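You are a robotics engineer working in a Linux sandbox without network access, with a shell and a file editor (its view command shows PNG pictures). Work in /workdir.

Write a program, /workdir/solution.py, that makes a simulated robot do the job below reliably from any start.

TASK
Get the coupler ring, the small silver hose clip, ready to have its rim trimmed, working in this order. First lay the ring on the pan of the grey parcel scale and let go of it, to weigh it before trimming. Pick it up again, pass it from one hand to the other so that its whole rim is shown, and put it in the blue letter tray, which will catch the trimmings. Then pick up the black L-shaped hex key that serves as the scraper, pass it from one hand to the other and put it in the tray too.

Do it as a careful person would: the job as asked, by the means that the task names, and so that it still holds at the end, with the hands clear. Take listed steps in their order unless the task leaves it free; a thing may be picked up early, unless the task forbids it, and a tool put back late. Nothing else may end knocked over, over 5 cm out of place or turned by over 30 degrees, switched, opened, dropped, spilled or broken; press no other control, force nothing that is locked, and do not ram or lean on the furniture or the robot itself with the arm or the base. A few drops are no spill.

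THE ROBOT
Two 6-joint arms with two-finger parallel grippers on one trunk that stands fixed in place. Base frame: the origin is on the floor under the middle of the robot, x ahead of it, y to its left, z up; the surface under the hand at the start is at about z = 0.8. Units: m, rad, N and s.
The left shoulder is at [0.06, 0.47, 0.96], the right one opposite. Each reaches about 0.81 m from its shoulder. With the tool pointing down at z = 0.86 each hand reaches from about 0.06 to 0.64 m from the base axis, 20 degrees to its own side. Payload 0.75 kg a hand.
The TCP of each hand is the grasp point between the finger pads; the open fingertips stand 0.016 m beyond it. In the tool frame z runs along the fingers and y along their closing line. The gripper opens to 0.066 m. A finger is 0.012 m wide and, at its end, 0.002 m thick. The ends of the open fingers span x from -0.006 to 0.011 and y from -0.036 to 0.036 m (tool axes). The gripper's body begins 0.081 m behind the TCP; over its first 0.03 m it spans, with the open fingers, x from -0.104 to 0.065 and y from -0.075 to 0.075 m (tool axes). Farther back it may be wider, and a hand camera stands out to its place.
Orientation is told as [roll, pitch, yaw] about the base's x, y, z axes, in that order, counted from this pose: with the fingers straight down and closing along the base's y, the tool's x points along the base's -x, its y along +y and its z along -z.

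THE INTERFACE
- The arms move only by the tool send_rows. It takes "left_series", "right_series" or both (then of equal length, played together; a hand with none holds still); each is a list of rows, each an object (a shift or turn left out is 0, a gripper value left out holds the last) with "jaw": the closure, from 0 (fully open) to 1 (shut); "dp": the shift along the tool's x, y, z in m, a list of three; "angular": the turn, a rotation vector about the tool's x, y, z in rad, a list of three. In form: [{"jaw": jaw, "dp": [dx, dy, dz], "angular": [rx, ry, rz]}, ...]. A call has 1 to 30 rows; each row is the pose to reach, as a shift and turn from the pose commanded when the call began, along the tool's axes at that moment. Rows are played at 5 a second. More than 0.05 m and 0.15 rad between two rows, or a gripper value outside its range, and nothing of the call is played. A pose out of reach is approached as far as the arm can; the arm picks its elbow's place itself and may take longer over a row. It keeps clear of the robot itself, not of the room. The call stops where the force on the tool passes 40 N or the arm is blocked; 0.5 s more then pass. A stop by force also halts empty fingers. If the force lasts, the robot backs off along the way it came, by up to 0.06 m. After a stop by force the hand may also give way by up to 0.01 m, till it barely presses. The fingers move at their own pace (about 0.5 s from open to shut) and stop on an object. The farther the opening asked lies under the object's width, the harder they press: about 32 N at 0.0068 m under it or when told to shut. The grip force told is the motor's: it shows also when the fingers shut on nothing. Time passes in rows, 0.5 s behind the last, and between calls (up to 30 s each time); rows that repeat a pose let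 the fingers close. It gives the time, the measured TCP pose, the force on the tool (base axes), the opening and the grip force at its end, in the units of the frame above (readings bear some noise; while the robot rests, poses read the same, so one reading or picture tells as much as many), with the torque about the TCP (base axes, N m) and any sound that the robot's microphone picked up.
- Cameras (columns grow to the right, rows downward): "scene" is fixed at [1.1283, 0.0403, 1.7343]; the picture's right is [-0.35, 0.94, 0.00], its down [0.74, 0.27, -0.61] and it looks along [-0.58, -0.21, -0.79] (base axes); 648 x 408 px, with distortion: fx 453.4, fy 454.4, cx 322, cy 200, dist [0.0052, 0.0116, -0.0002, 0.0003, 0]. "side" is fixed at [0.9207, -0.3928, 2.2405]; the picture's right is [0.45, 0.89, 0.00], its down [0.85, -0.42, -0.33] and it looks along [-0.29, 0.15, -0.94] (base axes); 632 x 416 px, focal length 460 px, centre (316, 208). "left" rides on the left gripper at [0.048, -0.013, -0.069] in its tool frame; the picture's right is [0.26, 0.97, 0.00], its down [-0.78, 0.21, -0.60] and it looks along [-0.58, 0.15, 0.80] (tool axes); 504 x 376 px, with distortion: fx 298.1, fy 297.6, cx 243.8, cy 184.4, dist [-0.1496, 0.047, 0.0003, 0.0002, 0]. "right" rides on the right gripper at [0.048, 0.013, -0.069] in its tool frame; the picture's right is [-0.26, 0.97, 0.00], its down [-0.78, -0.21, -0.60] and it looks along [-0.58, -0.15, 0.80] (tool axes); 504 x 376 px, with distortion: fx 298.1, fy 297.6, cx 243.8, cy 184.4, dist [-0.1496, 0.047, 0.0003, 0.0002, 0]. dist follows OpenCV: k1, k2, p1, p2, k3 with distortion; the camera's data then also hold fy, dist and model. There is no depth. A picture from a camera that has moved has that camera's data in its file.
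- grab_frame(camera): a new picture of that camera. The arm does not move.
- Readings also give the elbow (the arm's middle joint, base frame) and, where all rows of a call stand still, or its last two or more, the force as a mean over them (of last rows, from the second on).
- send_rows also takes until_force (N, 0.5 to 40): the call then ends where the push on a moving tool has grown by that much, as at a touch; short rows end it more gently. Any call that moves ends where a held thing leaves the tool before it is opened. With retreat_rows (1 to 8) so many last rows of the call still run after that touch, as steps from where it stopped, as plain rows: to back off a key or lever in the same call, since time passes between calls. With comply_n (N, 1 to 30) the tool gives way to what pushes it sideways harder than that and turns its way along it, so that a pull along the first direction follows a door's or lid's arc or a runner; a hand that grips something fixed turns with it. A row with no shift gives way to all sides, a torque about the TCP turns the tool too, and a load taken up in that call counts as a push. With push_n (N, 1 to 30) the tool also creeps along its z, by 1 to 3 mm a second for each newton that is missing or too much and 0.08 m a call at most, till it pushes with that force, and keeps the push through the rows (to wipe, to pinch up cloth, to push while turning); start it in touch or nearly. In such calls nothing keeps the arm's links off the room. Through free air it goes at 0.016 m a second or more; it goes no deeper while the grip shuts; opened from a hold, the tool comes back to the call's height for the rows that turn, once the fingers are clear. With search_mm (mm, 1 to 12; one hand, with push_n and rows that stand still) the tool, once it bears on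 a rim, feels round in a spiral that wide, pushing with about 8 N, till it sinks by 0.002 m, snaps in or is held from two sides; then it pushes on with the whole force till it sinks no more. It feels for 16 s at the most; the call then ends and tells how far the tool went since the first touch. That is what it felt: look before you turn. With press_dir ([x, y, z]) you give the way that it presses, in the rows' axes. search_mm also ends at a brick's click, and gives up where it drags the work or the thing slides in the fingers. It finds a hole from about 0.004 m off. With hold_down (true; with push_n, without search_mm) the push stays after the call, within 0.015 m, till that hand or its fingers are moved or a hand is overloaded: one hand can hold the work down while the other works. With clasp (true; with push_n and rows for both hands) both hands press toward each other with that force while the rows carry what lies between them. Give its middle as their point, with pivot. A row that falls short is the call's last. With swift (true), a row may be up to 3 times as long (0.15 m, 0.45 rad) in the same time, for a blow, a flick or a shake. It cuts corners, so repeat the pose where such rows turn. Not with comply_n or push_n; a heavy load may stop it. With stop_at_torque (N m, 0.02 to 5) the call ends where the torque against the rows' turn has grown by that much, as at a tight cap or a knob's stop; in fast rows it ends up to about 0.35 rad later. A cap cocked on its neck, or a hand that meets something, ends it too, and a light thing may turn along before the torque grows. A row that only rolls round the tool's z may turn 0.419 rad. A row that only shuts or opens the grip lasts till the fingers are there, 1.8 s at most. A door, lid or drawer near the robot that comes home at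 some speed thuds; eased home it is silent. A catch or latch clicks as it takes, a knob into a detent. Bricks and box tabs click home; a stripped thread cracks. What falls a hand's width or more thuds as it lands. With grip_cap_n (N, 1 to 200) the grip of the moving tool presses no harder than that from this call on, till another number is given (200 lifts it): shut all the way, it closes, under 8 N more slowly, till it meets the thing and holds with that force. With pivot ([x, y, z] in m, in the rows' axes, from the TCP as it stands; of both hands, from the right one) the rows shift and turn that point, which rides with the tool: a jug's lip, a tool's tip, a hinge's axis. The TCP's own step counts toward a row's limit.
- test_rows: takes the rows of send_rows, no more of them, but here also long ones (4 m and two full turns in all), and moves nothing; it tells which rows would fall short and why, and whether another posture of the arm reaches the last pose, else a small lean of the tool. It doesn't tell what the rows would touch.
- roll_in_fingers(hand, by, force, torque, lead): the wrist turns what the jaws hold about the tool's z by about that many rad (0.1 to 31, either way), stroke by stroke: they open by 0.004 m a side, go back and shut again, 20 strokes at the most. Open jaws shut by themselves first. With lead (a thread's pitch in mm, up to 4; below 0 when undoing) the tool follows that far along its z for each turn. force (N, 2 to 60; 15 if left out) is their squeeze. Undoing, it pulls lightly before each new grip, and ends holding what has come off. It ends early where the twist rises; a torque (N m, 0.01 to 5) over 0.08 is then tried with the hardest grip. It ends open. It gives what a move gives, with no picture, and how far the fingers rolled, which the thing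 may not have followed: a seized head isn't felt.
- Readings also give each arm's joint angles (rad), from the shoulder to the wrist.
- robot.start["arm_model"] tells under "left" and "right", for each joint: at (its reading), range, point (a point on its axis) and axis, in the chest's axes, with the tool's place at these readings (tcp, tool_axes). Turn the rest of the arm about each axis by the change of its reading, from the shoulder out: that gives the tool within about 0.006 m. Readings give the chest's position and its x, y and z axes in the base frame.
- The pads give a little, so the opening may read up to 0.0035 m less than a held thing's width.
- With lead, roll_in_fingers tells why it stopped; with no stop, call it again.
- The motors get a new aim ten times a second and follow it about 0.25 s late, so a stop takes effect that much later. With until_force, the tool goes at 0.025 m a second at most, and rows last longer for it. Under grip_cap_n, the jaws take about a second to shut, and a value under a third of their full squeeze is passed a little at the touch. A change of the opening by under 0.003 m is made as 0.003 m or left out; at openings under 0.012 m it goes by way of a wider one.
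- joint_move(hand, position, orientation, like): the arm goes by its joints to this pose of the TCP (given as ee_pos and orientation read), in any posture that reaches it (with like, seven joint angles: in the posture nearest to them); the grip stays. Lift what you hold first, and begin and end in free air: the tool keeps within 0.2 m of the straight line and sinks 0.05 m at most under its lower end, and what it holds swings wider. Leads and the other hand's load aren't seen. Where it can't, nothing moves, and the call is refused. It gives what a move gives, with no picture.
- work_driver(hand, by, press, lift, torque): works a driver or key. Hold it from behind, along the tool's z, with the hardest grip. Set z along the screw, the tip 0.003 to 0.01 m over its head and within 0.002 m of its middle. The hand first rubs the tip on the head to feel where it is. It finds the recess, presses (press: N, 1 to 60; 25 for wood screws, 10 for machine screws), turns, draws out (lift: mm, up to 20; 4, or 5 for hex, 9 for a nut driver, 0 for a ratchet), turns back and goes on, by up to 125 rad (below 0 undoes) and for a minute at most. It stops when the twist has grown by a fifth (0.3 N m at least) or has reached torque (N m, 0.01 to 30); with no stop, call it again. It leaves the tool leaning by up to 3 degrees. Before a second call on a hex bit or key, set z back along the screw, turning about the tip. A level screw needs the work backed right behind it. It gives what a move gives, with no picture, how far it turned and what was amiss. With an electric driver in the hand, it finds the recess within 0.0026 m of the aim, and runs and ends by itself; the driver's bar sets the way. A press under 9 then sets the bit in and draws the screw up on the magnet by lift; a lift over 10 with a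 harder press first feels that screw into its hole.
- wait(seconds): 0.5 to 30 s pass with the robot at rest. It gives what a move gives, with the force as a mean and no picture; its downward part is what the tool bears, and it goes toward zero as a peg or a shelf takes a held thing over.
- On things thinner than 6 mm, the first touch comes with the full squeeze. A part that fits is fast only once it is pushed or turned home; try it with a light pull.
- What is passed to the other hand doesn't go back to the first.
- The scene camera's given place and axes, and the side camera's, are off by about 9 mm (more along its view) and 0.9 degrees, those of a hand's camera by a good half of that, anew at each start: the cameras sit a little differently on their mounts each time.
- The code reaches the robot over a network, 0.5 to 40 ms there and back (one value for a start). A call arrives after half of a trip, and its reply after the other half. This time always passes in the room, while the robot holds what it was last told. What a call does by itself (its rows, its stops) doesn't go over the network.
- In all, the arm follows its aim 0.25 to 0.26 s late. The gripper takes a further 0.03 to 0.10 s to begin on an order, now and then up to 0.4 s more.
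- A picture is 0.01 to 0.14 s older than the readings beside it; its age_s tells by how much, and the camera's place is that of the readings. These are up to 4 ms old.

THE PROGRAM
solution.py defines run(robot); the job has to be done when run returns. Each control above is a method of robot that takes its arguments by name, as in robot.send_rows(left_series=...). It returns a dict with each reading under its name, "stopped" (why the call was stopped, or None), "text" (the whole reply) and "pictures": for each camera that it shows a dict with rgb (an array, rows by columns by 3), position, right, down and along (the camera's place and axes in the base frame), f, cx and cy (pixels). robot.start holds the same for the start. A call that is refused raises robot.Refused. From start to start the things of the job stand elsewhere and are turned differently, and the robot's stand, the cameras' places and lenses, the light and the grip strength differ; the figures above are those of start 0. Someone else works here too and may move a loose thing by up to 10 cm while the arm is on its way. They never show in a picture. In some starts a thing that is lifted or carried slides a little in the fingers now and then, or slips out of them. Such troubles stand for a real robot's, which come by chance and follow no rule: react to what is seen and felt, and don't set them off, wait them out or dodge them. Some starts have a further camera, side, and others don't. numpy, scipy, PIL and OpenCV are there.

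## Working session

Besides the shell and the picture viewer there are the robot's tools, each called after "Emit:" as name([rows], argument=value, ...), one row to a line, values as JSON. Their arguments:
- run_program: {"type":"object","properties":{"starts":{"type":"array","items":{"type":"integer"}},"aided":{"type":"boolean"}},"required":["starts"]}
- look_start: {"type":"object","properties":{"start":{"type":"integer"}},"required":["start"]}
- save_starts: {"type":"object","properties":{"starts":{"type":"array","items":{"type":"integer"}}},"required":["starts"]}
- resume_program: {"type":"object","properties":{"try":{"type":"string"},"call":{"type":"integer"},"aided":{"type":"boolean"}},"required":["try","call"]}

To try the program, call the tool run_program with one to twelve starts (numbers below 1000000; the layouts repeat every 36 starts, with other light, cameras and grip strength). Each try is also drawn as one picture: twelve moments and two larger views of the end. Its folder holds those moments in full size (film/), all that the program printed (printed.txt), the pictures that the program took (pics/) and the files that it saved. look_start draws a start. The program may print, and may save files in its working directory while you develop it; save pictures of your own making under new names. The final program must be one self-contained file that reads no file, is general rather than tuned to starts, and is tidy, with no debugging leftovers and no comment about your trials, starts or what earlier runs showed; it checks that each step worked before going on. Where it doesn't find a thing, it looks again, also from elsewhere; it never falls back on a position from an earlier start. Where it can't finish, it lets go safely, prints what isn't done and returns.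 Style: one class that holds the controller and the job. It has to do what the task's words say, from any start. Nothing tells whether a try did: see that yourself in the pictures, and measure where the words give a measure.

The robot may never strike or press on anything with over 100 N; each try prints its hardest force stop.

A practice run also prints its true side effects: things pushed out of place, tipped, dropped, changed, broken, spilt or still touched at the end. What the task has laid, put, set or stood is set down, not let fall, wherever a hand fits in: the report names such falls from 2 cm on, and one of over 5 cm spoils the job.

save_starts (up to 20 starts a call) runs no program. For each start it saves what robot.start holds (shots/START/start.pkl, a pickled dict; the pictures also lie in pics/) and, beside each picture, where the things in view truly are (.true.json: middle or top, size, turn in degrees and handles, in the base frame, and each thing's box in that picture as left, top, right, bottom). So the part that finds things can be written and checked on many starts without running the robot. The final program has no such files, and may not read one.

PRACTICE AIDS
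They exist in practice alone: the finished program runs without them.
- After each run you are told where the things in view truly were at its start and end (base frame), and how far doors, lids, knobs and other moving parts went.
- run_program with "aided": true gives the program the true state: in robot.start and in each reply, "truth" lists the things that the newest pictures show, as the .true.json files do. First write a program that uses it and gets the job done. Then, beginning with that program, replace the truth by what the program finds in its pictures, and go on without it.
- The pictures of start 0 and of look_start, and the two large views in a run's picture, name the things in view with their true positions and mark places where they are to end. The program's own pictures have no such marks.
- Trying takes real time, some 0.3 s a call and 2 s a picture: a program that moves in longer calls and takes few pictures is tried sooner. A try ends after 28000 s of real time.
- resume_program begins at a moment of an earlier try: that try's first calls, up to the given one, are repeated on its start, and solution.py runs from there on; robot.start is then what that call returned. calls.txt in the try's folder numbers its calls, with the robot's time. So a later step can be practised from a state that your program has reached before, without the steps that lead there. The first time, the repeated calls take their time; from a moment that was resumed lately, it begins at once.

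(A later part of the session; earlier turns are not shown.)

View /workdir/v/a.png

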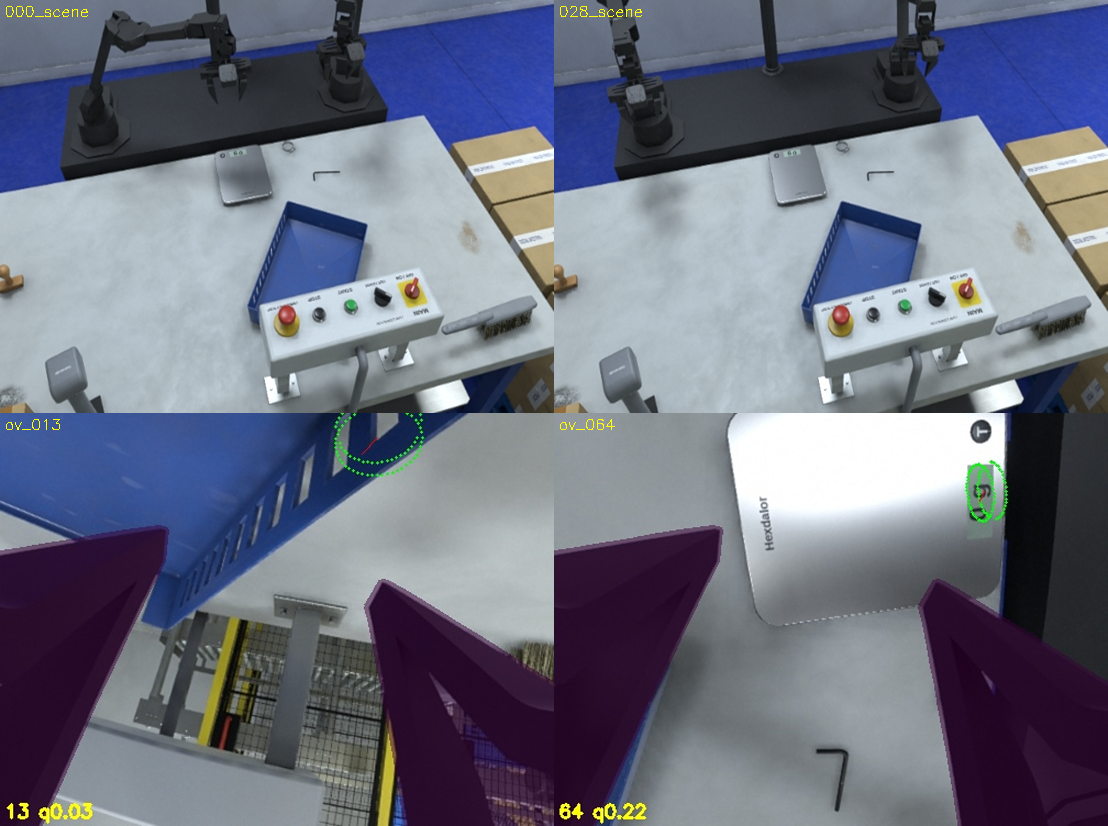

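Emit:
save_starts(starts=[200,201,202,203,204,205,206,207,208,209,210,211,212,213,214,215,216,217,218,219])

```text
shots/200: start.pkl, pics/000_scene.true.json, pics/000_right.true.json, pics/000_left.true.json, pics/000_side.true.json
shots/201: start.pkl, pics/000_scene.true.json, pics/000_right.true.json, pics/000_left.true.json, pics/000_side.true.json
shots/202: start.pkl, pics/000_scene.true.json, pics/000_right.true.json, pics/000_left.true.json, pics/000_side.true.json
shots/203: start.pkl, pics/000_scene.true.json, pics/000_right.true.json, pics/000_left.true.json, pics/000_side.true.json
shots/204: start.pkl, pics/000_scene.true.json, pics/000_right.true.json, pics/000_left.true.json, pics/000_side.true.json
shots/205: start.pkl, pics/000_scene.true.json, pics/000_right.true.json, pics/000_left.true.json, pics/000_side.true.json
shots/206: start.pkl, pics/000_scene.true.json, pics/000_right.true.json, pics/000_left.true.json, pics/000_side.true.json
shots/207: start.pkl, pics/000_scene.true.json, pics/000_right.true.json, pics/000_left.true.json, pics/000_side.true.json
shots/208: start.pkl, pics/000_scene.true.json, pics/000_right.true.json, pics/000_left.true.json, pics/000_side.true.json
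shots/209: start.pkl, pics/000_scene.true.json, pics/000_right.true.json, pics/000_left.true.json, pics/000_side.true.json
shots/210: start.pkl, pics/000_scene.true.json, pics/000_right.true.json, pics/000_left.true.json, pics/000_side.true.json
shots/211: start.pkl, pics/000_scene.true.json, pics/000_right.true.json, pics/000_left.true.json, pics/000_side.true.json
shots/212: start.pkl, pics/000_scene.true.json, pics/000_right.true.json, pics/000_left.true.json, pics/000_side.true.json
shots/213: start.pkl, pics/000_scene.true.json, pics/000_right.true.json, pics/000_left.true.json, pics/000_side.true.json
shots/214: start.pkl, pics/000_scene.true.json, pics/000_right.true.json, pics/000_left.true.json, pics/000_side.true.json
shots/215: start.pkl, pics/000_scene.true.json, pics/000_right.true.json, pics/000_left.true.json, pics/000_side.true.json
shots/216: start.pkl, pics/000_scene.true.json, pics/000_right.true.json, pics/000_left.true.json, pics/000_side.true.json
shots/217: start.pkl, pics/000_scene.true.json, pics/000_right.true.json, pics/000_left.true.json, pics/000_side.true.json
shots/218: start.pkl, pics/000_scene.true.json, pics/000_right.true.json, pics/000_left.true.json, pics/000_side.true.json
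shots/219: start.pkl, pics/000_scene.true.json, pics/000_right.true.json, pics/000_left.true.json, pics/000_side.true.json
```

Emit:
save_starts(starts=[220,221,222,223,224,225,226,227,228,229,230,231,232,233,234,235,236,237,238,239])

```text
shots/220: start.pkl, pics/000_scene.true.json, pics/000_right.true.json, pics/000_left.true.json, pics/000_side.true.json
shots/221: start.pkl, pics/000_scene.true.json, pics/000_right.true.json, pics/000_left.true.json, pics/000_side.true.json
shots/222: start.pkl, pics/000_scene.true.json, pics/000_right.true.json, pics/000_left.true.json, pics/000_side.true.json
shots/223: start.pkl, pics/000_scene.true.json, pics/000_right.true.json, pics/000_left.true.json, pics/000_side.true.json
shots/224: start.pkl, pics/000_scene.true.json, pics/000_right.true.json, pics/000_left.true.json, pics/000_side.true.json
shots/225: start.pkl, pics/000_scene.true.json, pics/000_right.true.json, pics/000_left.true.json, pics/000_side.true.json
shots/226: start.pkl, pics/000_scene.true.json, pics/000_right.true.json, pics/000_left.true.json, pics/000_side.true.json
shots/227: start.pkl, pics/000_scene.true.json, pics/000_right.true.json, pics/000_left.true.json, pics/000_side.true.json
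shots/228: start.pkl, pics/000_scene.true.json, pics/000_right.true.json, pics/000_left.true.json, pics/000_side.true.json
shots/229: start.pkl, pics/000_scene.true.json, pics/000_right.true.json, pics/000_left.true.json, pics/000_side.true.json
shots/230: start.pkl, pics/000_scene.true.json, pics/000_right.true.json, pics/000_left.true.json, pics/000_side.true.json
shots/231: start.pkl, pics/000_scene.true.json, pics/000_right.true.json, pics/000_left.true.json, pics/000_side.true.json
shots/232: start.pkl, pics/000_scene.true.json, pics/000_right.true.json, pics/000_left.true.json, pics/000_side.true.json
shots/233: start.pkl, pics/000_scene.true.json, pics/000_right.true.json, pics/000_left.true.json, pics/000_side.true.json
shots/234: start.pkl, pics/000_scene.true.json, pics/000_right.true.json, pics/000_left.true.json, pics/000_side.true.json
shots/235: start.pkl, pics/000_scene.true.json, pics/000_right.true.json, pics/000_left.true.json, pics/000_side.true.json
shots/236: start.pkl, pics/000_scene.true.json, pics/000_right.true.json, pics/000_left.true.json, pics/000_side.true.json
shots/237: start.pkl, pics/000_scene.true.json, pics/000_right.true.json, pics/000_left.true.json, pics/000_side.true.json
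shots/238: start.pkl, pics/000_scene.true.json, pics/000_right.true.json, pics/000_left.true.json, pics/000_side.true.json
shots/239: start.pkl, pics/000_scene.true.json, pics/000_right.true.json, pics/000_left.true.json, pics/000_side.true.json
```

Emit:
save_starts(starts=[240,241,242,243,244,245,246,247,248,249,250,251,252,253,254,255,256,257,258,259])

```text
shots/240: start.pkl, pics/000_scene.true.json, pics/000_right.true.json, pics/000_left.true.json, pics/000_side.true.json
shots/241: start.pkl, pics/000_scene.true.json, pics/000_right.true.json, pics/000_left.true.json, pics/000_side.true.json
shots/242: start.pkl, pics/000_scene.true.json, pics/000_right.true.json, pics/000_left.true.json, pics/000_side.true.json
shots/243: start.pkl, pics/000_scene.true.json, pics/000_right.true.json, pics/000_left.true.json, pics/000_side.true.json
shots/244: start.pkl, pics/000_scene.true.json, pics/000_right.true.json, pics/000_left.true.json, pics/000_side.true.json
shots/245: start.pkl, pics/000_scene.true.json, pics/000_right.true.json, pics/000_left.true.json, pics/000_side.true.json
shots/246: start.pkl, pics/000_scene.true.json, pics/000_right.true.json, pics/000_left.true.json, pics/000_side.true.json
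shots/247: start.pkl, pics/000_scene.true.json, pics/000_right.true.json, pics/000_left.true.json, pics/000_side.true.json
shots/248: start.pkl, pics/000_scene.true.json, pics/000_right.true.json, pics/000_left.true.json, pics/000_side.true.json
shots/249: start.pkl, pics/000_scene.true.json, pics/000_right.true.json, pics/000_left.true.json, pics/000_side.true.json
shots/250: start.pkl, pics/000_scene.true.json, pics/000_right.true.json, pics/000_left.true.json, pics/000_side.true.json
shots/251: start.pkl, pics/000_scene.true.json, pics/000_right.true.json, pics/000_left.true.json, pics/000_side.true.json
shots/252: start.pkl, pics/000_scene.true.json, pics/000_right.true.json, pics/000_left.true.json, pics/000_side.true.json
shots/253: start.pkl, pics/000_scene.true.json, pics/000_right.true.json, pics/000_left.true.json, pics/000_side.true.json
shots/254: start.pkl, pics/000_scene.true.json, pics/000_right.true.json, pics/000_left.true.json, pics/000_side.true.json
shots/255: start.pkl, pics/000_scene.true.json, pics/000_right.true.json, pics/000_left.true.json, pics/000_side.true.json
shots/256: start.pkl, pics/000_scene.true.json, pics/000_right.true.json, pics/000_left.true.json, pics/000_side.true.json
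shots/257: start.pkl, pics/000_scene.true.json, pics/000_right.true.json, pics/000_left.true.json, pics/000_side.true.json
shots/258: start.pkl, pics/000_scene.true.json, pics/000_right.true.json, pics/000_left.true.json, pics/000_side.true.json
shots/259: start.pkl, pics/000_scene.true.json, pics/000_right.true.json, pics/000_left.true.json, pics/000_side.true.json
```

```bash
cd /workdir && ls && wc -l src/*.py && cat build.sh
```

```text
build.sh
dev
pics
reach.py
runs
shots
solution.py
src
start0
summ.py
v
  156 src/a_geometry.py
   95 src/a_kinematics.py
  283 src/b_vision.py
  171 src/c_finders.py
   94 src/d_grips.py
  805 src/e_job.py
 1604 total
#!/bin/bash
cd /workdir
cat src/a_geometry.py src/a_kinematics.py src/b_vision.py src/c_finders.py src/d_grips.py src/e_job.py > solution.py
[ "$1" = dev ] && cat dev/z_debug.py >> solution.py
python3 -c "import ast;ast.parse(open('/workdir/solution.py').read())"; wc -l solution.py
```

```bash
cd /workdir && sed -n 1,420p src/e_job.py
```

```text
# ---------------------------------------------------------------- the controller and the job

class RingAndKeyJob:
    """Drives the two arms through the job. A step that goes wrong raises RuntimeError and is tried again."""

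    def __init__(self, robot):
        self.robot = robot
        self.ring, self.key, self.scale, self.tray = describe_things()
        self.tool, self.opening, self.upward_force, self.mount = {}, {}, {}, {}
        self.read(robot.start)
        self.aim = dict(self.tool)
        self.lag = {hand: JOINT_LAG.copy() for hand in HANDS}
        self.held = dict.fromkeys(HANDS)
        self.in_hand = dict.fromkeys(HANDS)
        self.camera_on_tool = {hand: np.linalg.inv(self.tool[hand]) @ make_view(robot.start["pictures"][hand]).pose
                               for hand in HANDS}
        self.scene_error = np.zeros(3)

    # ---- the job

    def run(self):
        steps = [("getting ready", self.get_ready),
                 ("weighing the ring", self.weigh_ring),
                 ("passing the ring and putting it in the tray", lambda: self.deliver(self.ring)),
                 ("passing the key and putting it in the tray", lambda: self.deliver(self.key)),
                 ("checking the tray", self.check_tray)]
        while steps and self.attempt(*steps[0]):
            print("Done:", steps.pop(0)[0])
        self.attempt("clearing the hands", self.clear_hands)
        if steps:
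            print("Not done:", "; ".join(name for name, _ in steps))

    def attempt(self, name, step):
        for number in range(ATTEMPTS):
            try:
                if number:
                    self.recover(afresh=number % 3 == 0)
                step()
                return True
            except (RuntimeError, ValueError, cv2.error, self.robot.Refused) as trouble:
                print(f"Trouble in {name}: {trouble}")
            if max(self.ring.searches, self.key.searches) >= SEARCHES:
                break
        return False

    def get_ready(self):
        for hand in HANDS:
            self.take_aim(hand)
            self.calibrate(hand)
        scene = make_view(self.robot.start["pictures"]["scene"])
        self.first_sight(self.scale, scene, [0.42, 0.0], (0.2, 0.5))
        self.first_sight(self.tray, scene, [0.65, 0.0], (0.25, 0.45))
        nearest = min(HANDS, key=lambda hand: np.linalg.norm(self.tray.pose[:3, 3] - SHOULDER[hand]))
        self.survey(nearest, self.tray)
        self.survey(OTHER[nearest], self.scale)
        for thing in (self.ring, self.key):
            thing.pose = self.scene_guesses(scene, thing)[0]

    def weigh_ring(self):
        ring = self.ring
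        hand = self.holder(ring)
        if hand is None:
            self.find(ring)
            giver = OTHER[min(HANDS, key=lambda h: self.plan_place(h, ring, self.tray).cost)]
            plans = {h: self.plan_place(h, ring, self.scale) for h in HANDS}
            hand = min(HANDS, key=lambda h: plans[h].cost + min(2 * self.plan_grip(h, ring).cost, TOO_COSTLY)
                       + (h != giver) * 0.4 * TOO_COSTLY)
            self.survey(hand, self.scale)
            self.fetch(hand, ring, tilt=min(self.plan_place(hand, ring, self.scale).tilt, 0.6))
        self.put(hand, ring, self.scale)
        self.read(self.robot.wait(seconds=3))

    def deliver(self, thing):
        if self.holder(thing) is None:
            self.find(thing)
            if thing.receiver and self.plan_grip(thing.receiver, thing).cost < TOO_COSTLY:
                self.pick_up(thing.receiver, thing)
            elif thing.receiver and self.lies_in(thing, self.tray):
                return
            else:
                receiver = min(HANDS, key=lambda h: 2 * self.plan_place(h, thing, self.tray).cost
                               + min(self.plan_grip(OTHER[h], thing, for_passing=True).cost, TOO_COSTLY))
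                self.survey(receiver, self.tray)
                thing.receiver = None
                self.fetch(OTHER[receiver], thing, for_passing=True)
        if self.holder(thing) != thing.receiver:
            self.hand_over(self.holder(thing), thing)
        self.put(thing.receiver, thing, self.tray)

    def check_tray(self):
        for thing in (self.ring, self.key):
            if self.holder(thing) is None:
                self.find(thing)
            if self.holder(thing) or not self.lies_in(thing, self.tray):
                self.deliver(thing)

    def recover(self, afresh):
        """After trouble the hands draw back; to begin afresh, they also lay down what they hold."""
        for hand in HANDS:
            if self.held[hand] is None:
                self.set_opening(hand, min(self.opening[hand] + 0.016, FULL_OPENING))
                self.withdraw(hand)
        for hand in HANDS:
            if self.held[hand]:
                self.withdraw(hand)
                if afresh:
                    self.set_aside(hand, self.held[hand], hand)

    def clear_hands(self):
        for hand in HANDS:
            if self.held[hand]:
                self.set_aside(hand, self.held[hand], hand)
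            self.park(hand)

    # ---- picking up, passing and setting down

    def fetch(self, hand, thing, tilt=0.0, for_passing=False):
        """Gets the thing into the hand; where it lies awkwardly for that, it is first laid better."""
        if self.plan_grip(hand, thing, for_passing).cost > TOO_COSTLY:
            mover = min(HANDS, key=lambda h: self.plan_grip(h, thing).cost + (h != hand) * TOO_COSTLY / 2)
            self.pick_up(mover, thing)
            self.set_aside(mover, thing, hand)
            self.find(thing)
        self.pick_up(hand, thing, tilt, for_passing)

    def pick_up(self, hand, thing, tilt=0.0, for_passing=False):
        self.make_room(hand)
        plan = self.plan_grip(hand, thing, for_passing, tilt)
        standoffs = [0.1, 0.04, 0.014]
        for _ in range(8):
            if plan.cost > 3 * TOO_COSTLY:
                raise RuntimeError(f"the {hand} hand can't get at the {thing.name}")
            if not standoffs:
                break
            standoff = standoffs[0]
            self.set_opening(hand, FULL_OPENING if standoff > 0.02 else thing.opening)
            back = UP + 0.25 * plan.pose[:3, 0] - 0.6 * plan.pose[:3, 2] * [1, 1, 0]
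            self.move(hand, shifted(plan.pose, standoff * back), 0.005 + 0.05 * standoff)
            self.look_closer(hand, thing, standoff)
            before, plan = plan, self.plan_grip(hand, thing, for_passing, tilt, plan.pose if standoff < 0.1 else None)
            if angle_between(before.pose, plan.pose) > 0.25 and standoff < 0.1:
                standoffs = [0.04, 0.014]
            elif distance(before.pose, plan.pose) < 0.004 + 0.4 * standoff:
                standoffs.pop(0)
        else:
            raise RuntimeError(f"the {hand} hand doesn't settle over the {thing.name}")
        thing.missed.append(np.linalg.inv(thing.pose) @ plan.pose)
        self.touch_down(hand, plan.pose, 0.012, -0.001)
        if self.tool[hand][2, 3] > plan.pose[2, 3] + thing.height + 0.006:
            raise RuntimeError(f"the {hand} hand met something above the {thing.name}")
        self.grasp(hand, thing, np.linalg.inv(plan.pose) @ thing.pose)
        if plan.pose[0, 3] < CARRY_X - 0.02:
            # Things are carried over the table and not along its edge.
            self.move(hand, shifted(plan.pose, 0.045 * UP), 0.015)
            over_table = pose_of([CARRY_X, plan.pose[1, 3], CARRY_Z], plan.pose[:3, :3])
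            self.move(hand, pulled_in(hand, over_table, EASY_STRETCH), 0.02)
        self.withdraw(hand)
        self.look_at_hold(hand)

    def tip_over(self, ring):
        """Pushes a ring that stands on its edge over with the fingertips, the way that has most room."""
        middle, axis = self.lying(ring, ring.pose)[:3, 3], unit(ring.pose[:3, 2] * [1, 1, 0])
        options = []
        for hand, way in product(HANDS, (axis, -axis)):
            turns = grid(span(np.pi, np.pi / 8), span(0.45, 0.15))
            rotations = np.array([tool_rotation(yaw_of(way) + turned, tilt) for turned, tilt in turns])
            starts = pose_of(middle - 0.045 * way + 0.018 * UP - rotations @ [PAD_MIDDLE, 0, TIP_Z], rotations)
            costs = 4 * np.sin(turns[:, 0]) ** 2 + (turns[:, 1] / 0.3) ** 2 + strain(hand, shifted(starts, 0.07 * way))
            plan = self.best_plan(hand, ring, starts, costs, middle[2] - ring.height / 2, 0.016)
            room = min(beside for beside, top in self.obstacles(middle + 0.03 * way, ring) if top > middle[2] - 0.003)
            options.append((plan.cost + min(excess(0.05 - room, 0.01), 20), hand, way, plan.pose))
        cost, hand, way, start = min(options, key=lambda option: option[0])
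        if cost < 3 * TOO_COSTLY:
            self.make_room(hand)
            self.set_opening(hand, 0.016)
            for goal in (shifted(start, 0.07 * UP), start, shifted(start, 0.07 * way)):
                self.move(hand, goal, 0.006)
            self.withdraw(hand)
            ring.pose, ring.laid = self.lying(ring, shifted(ring.pose, 0.025 * way)), False

    def hand_over(self, giver, thing):
        receiver = OTHER[giver]
        pitch = np.clip(self.plan_place(receiver, thing, self.tray).tilt, 0.2, 0.4)
        self.set_opening(receiver, FULL_OPENING)
        self.make_room(giver)
        for _ in range(3):
            offered, grip = self.plan_meeting(giver, thing, pitch)
            self.move(giver, offered, 0.015)
            if self.look_at_hold(giver) < 0.2:
                break
        else:
            raise RuntimeError(f"the {thing.name} keeps turning in the {giver} hand")
        thing.meetings.append(offered[:3, 3])
        seen = self.tool[giver] @ self.in_hand[giver]
        self.move(receiver, seen @ grip @ pose_of([0.02, 0, -0.13]), 0.03)
        swing, roll = (0.2, 0.0) if thing is self.ring else (0.0, KEY_ROLL)
        seen = self.watch(receiver, seen, grip @ pose_of([0.02, 0, -0.085]), 0.04, swing, 4 * roll)
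        if thing is self.key:
            # How the key is pitched in the fingers shows only from aside.
            asides = [twist(x=angle) @ grip @ pose_of([0.02, 0, -0.075]) for angle in (-0.45, 0.45)]
            aside = min(asides, key=lambda stance: 100 * (seen @ stance)[0, 3] + strain(receiver, seen @ stance))
            seen = self.watch(receiver, seen, aside, 0.018, 0.4, roll, (0.06, 0.15, 0.015))
        seen = self.watch(receiver, seen, grip @ pose_of([0, 0, -0.04]), 0.018, swing, roll)
        for _ in range(3):
            seen = self.watch(receiver, seen, grip, 0.008, swing, 0.0)
            if distance(seen @ grip, self.tool[receiver]) < 0.003:
                break
        self.grasp(receiver, thing, np.linalg.inv(self.tool[receiver]) @ seen)
        self.held[giver], thing.receiver = None, receiver
        self.set_opening(giver, FULL_OPENING)
        self.withdraw(giver)
        self.park(giver)

    def put(self, hand, thing, box):
        """Sets the held thing down on the scale or in the tray and sees that it lies there."""
        self.make_room(hand)
        self.track(box)
        self.set_down(hand, thing, box)
        meant = middle_of(thing)
        self.find(thing)
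        surveyed = box.surveys.get(hand, box.pose)
        thing.pose, box.pose = shifted(thing.pose, (surveyed - box.pose)[:3, 3]), surveyed
        if not self.lies_in(thing, box):
            miss = (meant - middle_of(thing)) * [1, 1, 0]
            if np.linalg.norm(miss) < 0.04:
                box.surveys[hand] = shifted(surveyed, miss)
            raise RuntimeError(f"the {thing.name} hasn't come to lie in its place at the {box.name}")

    def set_aside(self, hand, thing, for_hand):
        self.make_room(hand)
        self.set_down(hand, thing, None, for_hand)

    def set_down(self, hand, thing, box, for_hand=None):
        for each in (self.scale, self.tray):
            each.pose = each.surveys.get(hand, each.pose)
        for _ in range(3):
            plan = self.plan_place(hand, thing, box, for_hand)
            if plan.cost > 3 * TOO_COSTLY:
                raise RuntimeError(f"the {hand} hand can't reach a place for the {thing.name}")
            self.move(hand, shifted(plan.pose, 0.09 * UP), 0.02)
            if self.look_at_hold(hand) < 0.15:
                break
        self.touch_down(hand, plan.pose, 0.025, 0.005)
        if self.tool[hand][2, 3] > plan.pose[2, 3] + 0.019:
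            raise RuntimeError(f"the {hand} hand met something on its way down")
        self.held[hand], thing.laid = None, True
        thing.pose = self.lying(thing, self.tool[hand] @ self.in_hand[hand])
        self.set_opening(hand, min(self.opening[hand] + 0.016, FULL_OPENING))
        self.withdraw(hand)

    def grasp(self, hand, thing, in_hand):
        for _ in range(3):
            if self.set_opening(hand, 0.0):
                break
        if not thing.widths[0] < self.opening[hand] < thing.widths[1]:
            raise RuntimeError(f"the {hand} hand shut to {self.opening[hand]:.4f} m, so not on the {thing.name}")
        self.held[hand], self.in_hand[hand] = thing, in_hand
        thing.laid, thing.roll, thing.missed = False, 0.0, []

    def holder(self, thing):
        return next((hand for hand in HANDS if self.held[hand] is thing), None)

    def check_hold(self, hand):
        thing = self.held[hand]
        if thing and self.opening[hand] < thing.widths[0] * 0.8:
            self.held[hand], thing.pose = None, self.lying(thing, self.tool[hand] @ self.in_hand[hand])
            self.read(self.robot.wait(seconds=2))
            raise RuntimeError(f"the {thing.name} slipped out of the {hand} hand")

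    # ---- planning

    def surface_at(self, points):
        height = np.full(np.shape(points)[:-1], TABLE_Z)
        for box in (self.scale, self.tray):
            height = np.where(beyond(box.pose, box.size[:2] / 2, points) < 0, TABLE_Z + box.floor, height)
        return height

    def lying(self, thing, pose):
        """The pose that the thing takes when it lies flat below this one."""
        pose = levelled(pose, to_base(pose, thing.middle))
        return shifted(pose, (self.surface_at(to_base(pose, thing.middle)) + thing.height / 2 - pose[2, 3]) * UP)

    def lies_in(self, thing, box):
        return beyond(box.pose @ box.middle, box.inner, middle_of(thing)) < -0.015

    def obstacles(self, points, apart_from):
        """For all that stands up from the table: how far the points are beside it, and its top."""
        yield points[..., 0] - PLATE_EDGE, PLATE_Z
        yield beyond(self.scale.pose, SCALE_SIZE[:2] / 2, points), TABLE_Z + SCALE_SIZE[2]
        button = to_base(self.scale.pose, TARE_BUTTON)
        yield level_distance(points, button) - 0.012, button[2] + 0.006
        yield np.abs(beyond(self.tray.pose, TRAY_SIZE[:2] / 2 - 0.003, points)) - 0.003, TABLE_Z + TRAY_SIZE[2]
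        for thing in (self.ring, self.key):
            if thing is not apart_from and thing.pose is not None and self.holder(thing) is None:
                body = to_base(self.lying(thing, thing.pose), thing.body)
                yield cKDTree(body[:, :2]).query(points[..., :2])[0] - 0.003, body[:, 2].max()

    def best_plan(self, hand, thing, poses, costs, floors, opening, load=np.zeros((0, 3))):
        """The cheapest tool pose over surfaces at these heights, with the arm's strain and all that is in the way."""
        costs = costs + strain(hand, poses)
        kept = np.argsort(costs)[:6000]
        poses, costs, floors = poses[kept], costs[kept], np.broadcast_to(floors, costs.shape)[kept]
        points, laid = to_base(poses, np.vstack([BODY_POINTS, finger_points(opening)])), to_base(poses, load)
        laid[..., 2] = floors[:, None]
        points = np.concatenate([points, laid], axis=1)
        gap = points[:, :len(BODY_POINTS), 2].min(1) - floors + 0.004
        for beside, top in self.obstacles(points, thing):
            gap = np.where(top > floors + 0.003, np.minimum(gap, np.maximum(beside, points[..., 2] - top).min(1)), gap)
        costs = costs + excess(0.025 - gap, 0.008) + excess(0.006 - gap, 0.0015)
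        pose = poses[costs.argmin()]
        return SimpleNamespace(pose=pose, cost=costs.min(), tilt=np.arcsin(-pose[2, 0]))

    def plan_grip(self, hand, thing, for_passing=False, tilt=0.0, like=None):
        """The best grip on a lying thing, shunning grips that have missed it; like is a tool pose to keep near."""
        lying = self.lying(thing, thing.pose)
        poses, costs = ring_grips(lying) if thing is self.ring else key_grips(lying, for_passing)
        costs = costs + excess(tilt + np.arcsin(poses[:, 2, 0]), 0.1) * (tilt > 0)
        for missed in (lying @ grip for grip in thing.missed):
            same_way = np.abs(poses[:, :3, 1] @ missed[:3, 1]) > 0.9
            costs += 0.4 * TOO_COSTLY * same_way * (level_distance(poses[:, :3, 3], missed[:3, 3]) < 0.015)
        if like is not None:
            costs += np.minimum(15 * angle_between(poses, like), 5) + 50 * level_distance(poses[:, :3, 3], like[:3, 3])
        plan = self.best_plan(hand, thing, poses, costs, lying[2, 3] - thing.height / 2, thing.opening)
        plan.pose = shifted(plan.pose, to_base(thing.pose, thing.pivot) - to_base(lying, thing.pivot))
        return plan

    def plan_place(self, hand, thing, box, for_hand=None):
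        """The best tool pose for setting a thing down on a box or, with no box, anywhere handy for for_hand.

        For a thing that the hand doesn't hold yet, it takes a grip at whatever tilt suits the place.
        """
        holds, spots = self.held[hand] is thing, self.spots_for(hand, box)
        heading = yaw_of(spots.mean(0) - SHOULDER[hand])
        steepest = 0.95 if box is self.scale else 0.65
        reserved = self.key_place() if holds and thing is self.ring and box is self.tray else None
        options = []
        for turned, tilt in product(span(2.4, 0.2), np.arange(-0.35, steepest, 0.07)):
            rotation = tool_rotation(heading + turned, tilt)
            in_hand = self.in_hand[hand] if holds else self.likely_hold(thing, tilt)
            load = to_base(in_hand, thing.body)
            slant = np.arccos(min(abs((rotation @ in_hand[:3, 2])[2]), 1.0))
            if holds and slant > 0.6 and abs(tilt) > 0.04:
                continue
            lowest = (np.vstack([load, finger_points(0.004)[:4]]) @ rotation.T)[:, 2].min()
            tools = pose_of(spots - rotation @ [PAD_MIDDLE, 0, TIP_Z] * [1, 1, 0] - lowest * UP, rotation)
            body = to_base(tools, load)
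            cost = (tilt / 0.35) ** 2 + 0.1 * turned ** 2 + min((slant / 0.2) ** 2, 10)
            if box:
                outside = beyond(box.pose @ box.middle, box.inner, body).max(1)
                cost = cost + excess(outside + 0.04, 0.018) + excess(outside + 0.002, 0.002)
            else:
                cost = cost + self.aside_cost(hand, for_hand, body, to_base(tools @ in_hand, [thing.pivot])[:, 0])
            if reserved is not None:
                cost = cost + np.minimum(excess(0.03 - reserved.query(body[..., :2])[0].min(1), 0.008), 15)
            options.append((tools, cost, spots[:, 2]))
        poses, costs, floors = map(np.concatenate, zip(*options))
        load = to_base(self.in_hand[hand], thing.body) if holds else np.zeros((0, 3))
        return self.best_plan(hand, thing, poses, costs, floors, thing.widths[1] + 0.008, load)

    def spots_for(self, hand, box):
        """The spots on a box or, with no box, on the table that a hand has a chance of reaching."""
        if box:
            step = 0.008 if box is self.scale else 0.012
            spots = to_base(box.pose @ box.middle, grid(span(box.inner[0], step), span(box.inner[1], step), [0.0]))
        else:
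            spots = grid(np.arange(0.25, 0.55, 0.025), span(0.4, 0.025), [0.0])
        reach = level_distance(spots, SHOULDER[hand])
        spots = spots[reach < max(reach.min() + 0.1, 0.63)]
        spots[:, 2] = self.surface_at(spots)
        return spots

    def aside_cost(self, hand, for_hand, bodies, pivots):
        """The cost of laying a thing aside at these places: well off the boxes' edges and in for_hand's reach."""
        by_scale, by_tray = (beyond(box.pose, box.size[:2] / 2, bodies) for box in (self.scale, self.tray))
        margin = np.minimum(np.maximum(by_scale.min(1), -by_scale.max(1)), by_tray.min(1))
        reach, way = level_distance(pivots, SHOULDER[for_hand]), level_distance(pivots, self.tool[hand][:3, 3])
        return (excess(0.05 - margin, 0.008) + 100 * (margin < 0.01) + 4 * (by_scale.max(1) < 0) + 5 * way
                + excess(reach - 0.56, 0.02) + excess(0.26 - bodies[..., 0].min(1), 0.01))

    def key_place(self):
        """The part of the tray that the key and the fingers that bring it will take up."""
        plan = min((self.plan_place(hand, self.key, self.tray) for hand in HANDS), key=lambda plan: plan.cost)
        body = to_base(self.likely_hold(self.key, plan.tilt), self.key.body)
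        return cKDTree(to_base(plan.pose, np.vstack([body, finger_points(self.key.opening)[:8]]))[:, :2])

    def likely_hold(self, thing, tilt):
        """Where a thing will lie in a hand that takes it square, pitched by this tilt."""
        return np.linalg.inv(pitched_grip(thing, taking_grips(thing)[0], tilt))

    def plan_meeting(self, giver, thing, pitch):
        """The giver's pose for the hand-over, and the grip that the receiver is to take."""
        receiver, options = OTHER[giver], []
        for taking in taking_grips(thing):
            in_giver = self.in_hand[giver] @ taking
            crossing = np.degrees(np.arccos(min(abs(in_giver[1, 1]), 1.0)))
            if in_giver[2, 2] > 0:
                continue
            cost, grip = 0.0, pitched_grip(thing, taking, pitch)
            if thing is self.ring:
                cost = (np.interp(housing_angle(np.eye(4), taking[:3, 1]), [0, 15, 45, 58], [3, 6, 6, 0])
                        + excess(75 - crossing, 12) + excess(58 - crossing, 3))
            for yaw in span(0.5, 0.25):
                square = turn(z=SIDE[giver] * np.pi / 2 + yaw) @ turn(y=np.pi / 2) @ turn(z=np.pi)
                pose = pose_of(MEETING_POINT, square) @ np.linalg.inv(taking)
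                offered = pose @ np.linalg.inv(self.in_hand[giver])
                roll = joints_for(giver, offered)[5] - joints_for(giver, self.tool[giver])[5]
                strains = strain(giver, offered) + strain(receiver, pose @ grip)
                cramped = excess(0.3 - to_base(offered, BODY_POINTS)[:, 0].min(), 0.05)
                options.append((cost + strains + cramped + 4 * yaw ** 2 + 0.1 * abs(roll), offered, grip))
        _, offered, grip = min(options, key=lambda option: option[0])
        return shifted(offered, self.meeting_shift(giver, thing, offered, grip)), grip

    def meeting_shift(self, giver, thing, offered, grip):
        """A shift that takes a meeting clear of the tray and of earlier tries, and the key from before the dark pan."""
        receiver, pose = OTHER[giver], offered @ self.in_hand[giver]
        shifts = grid(np.arange(0, 0.13, 0.03), span(0.12, 0.03), [0.0, 0.02, 0.04])
        stances = [pose @ grip @ pose_of([0, 0, -back]) for back in (0.0, 0.04, 0.085)]
        costs = (shifts ** 2).sum(1) / 0.1 ** 2 + 3 * near(offered[:3, 3] + shifts, thing.meetings)
        for hand, tool in [(giver, offered)] + [(receiver, stance) for stance in stances]:
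```

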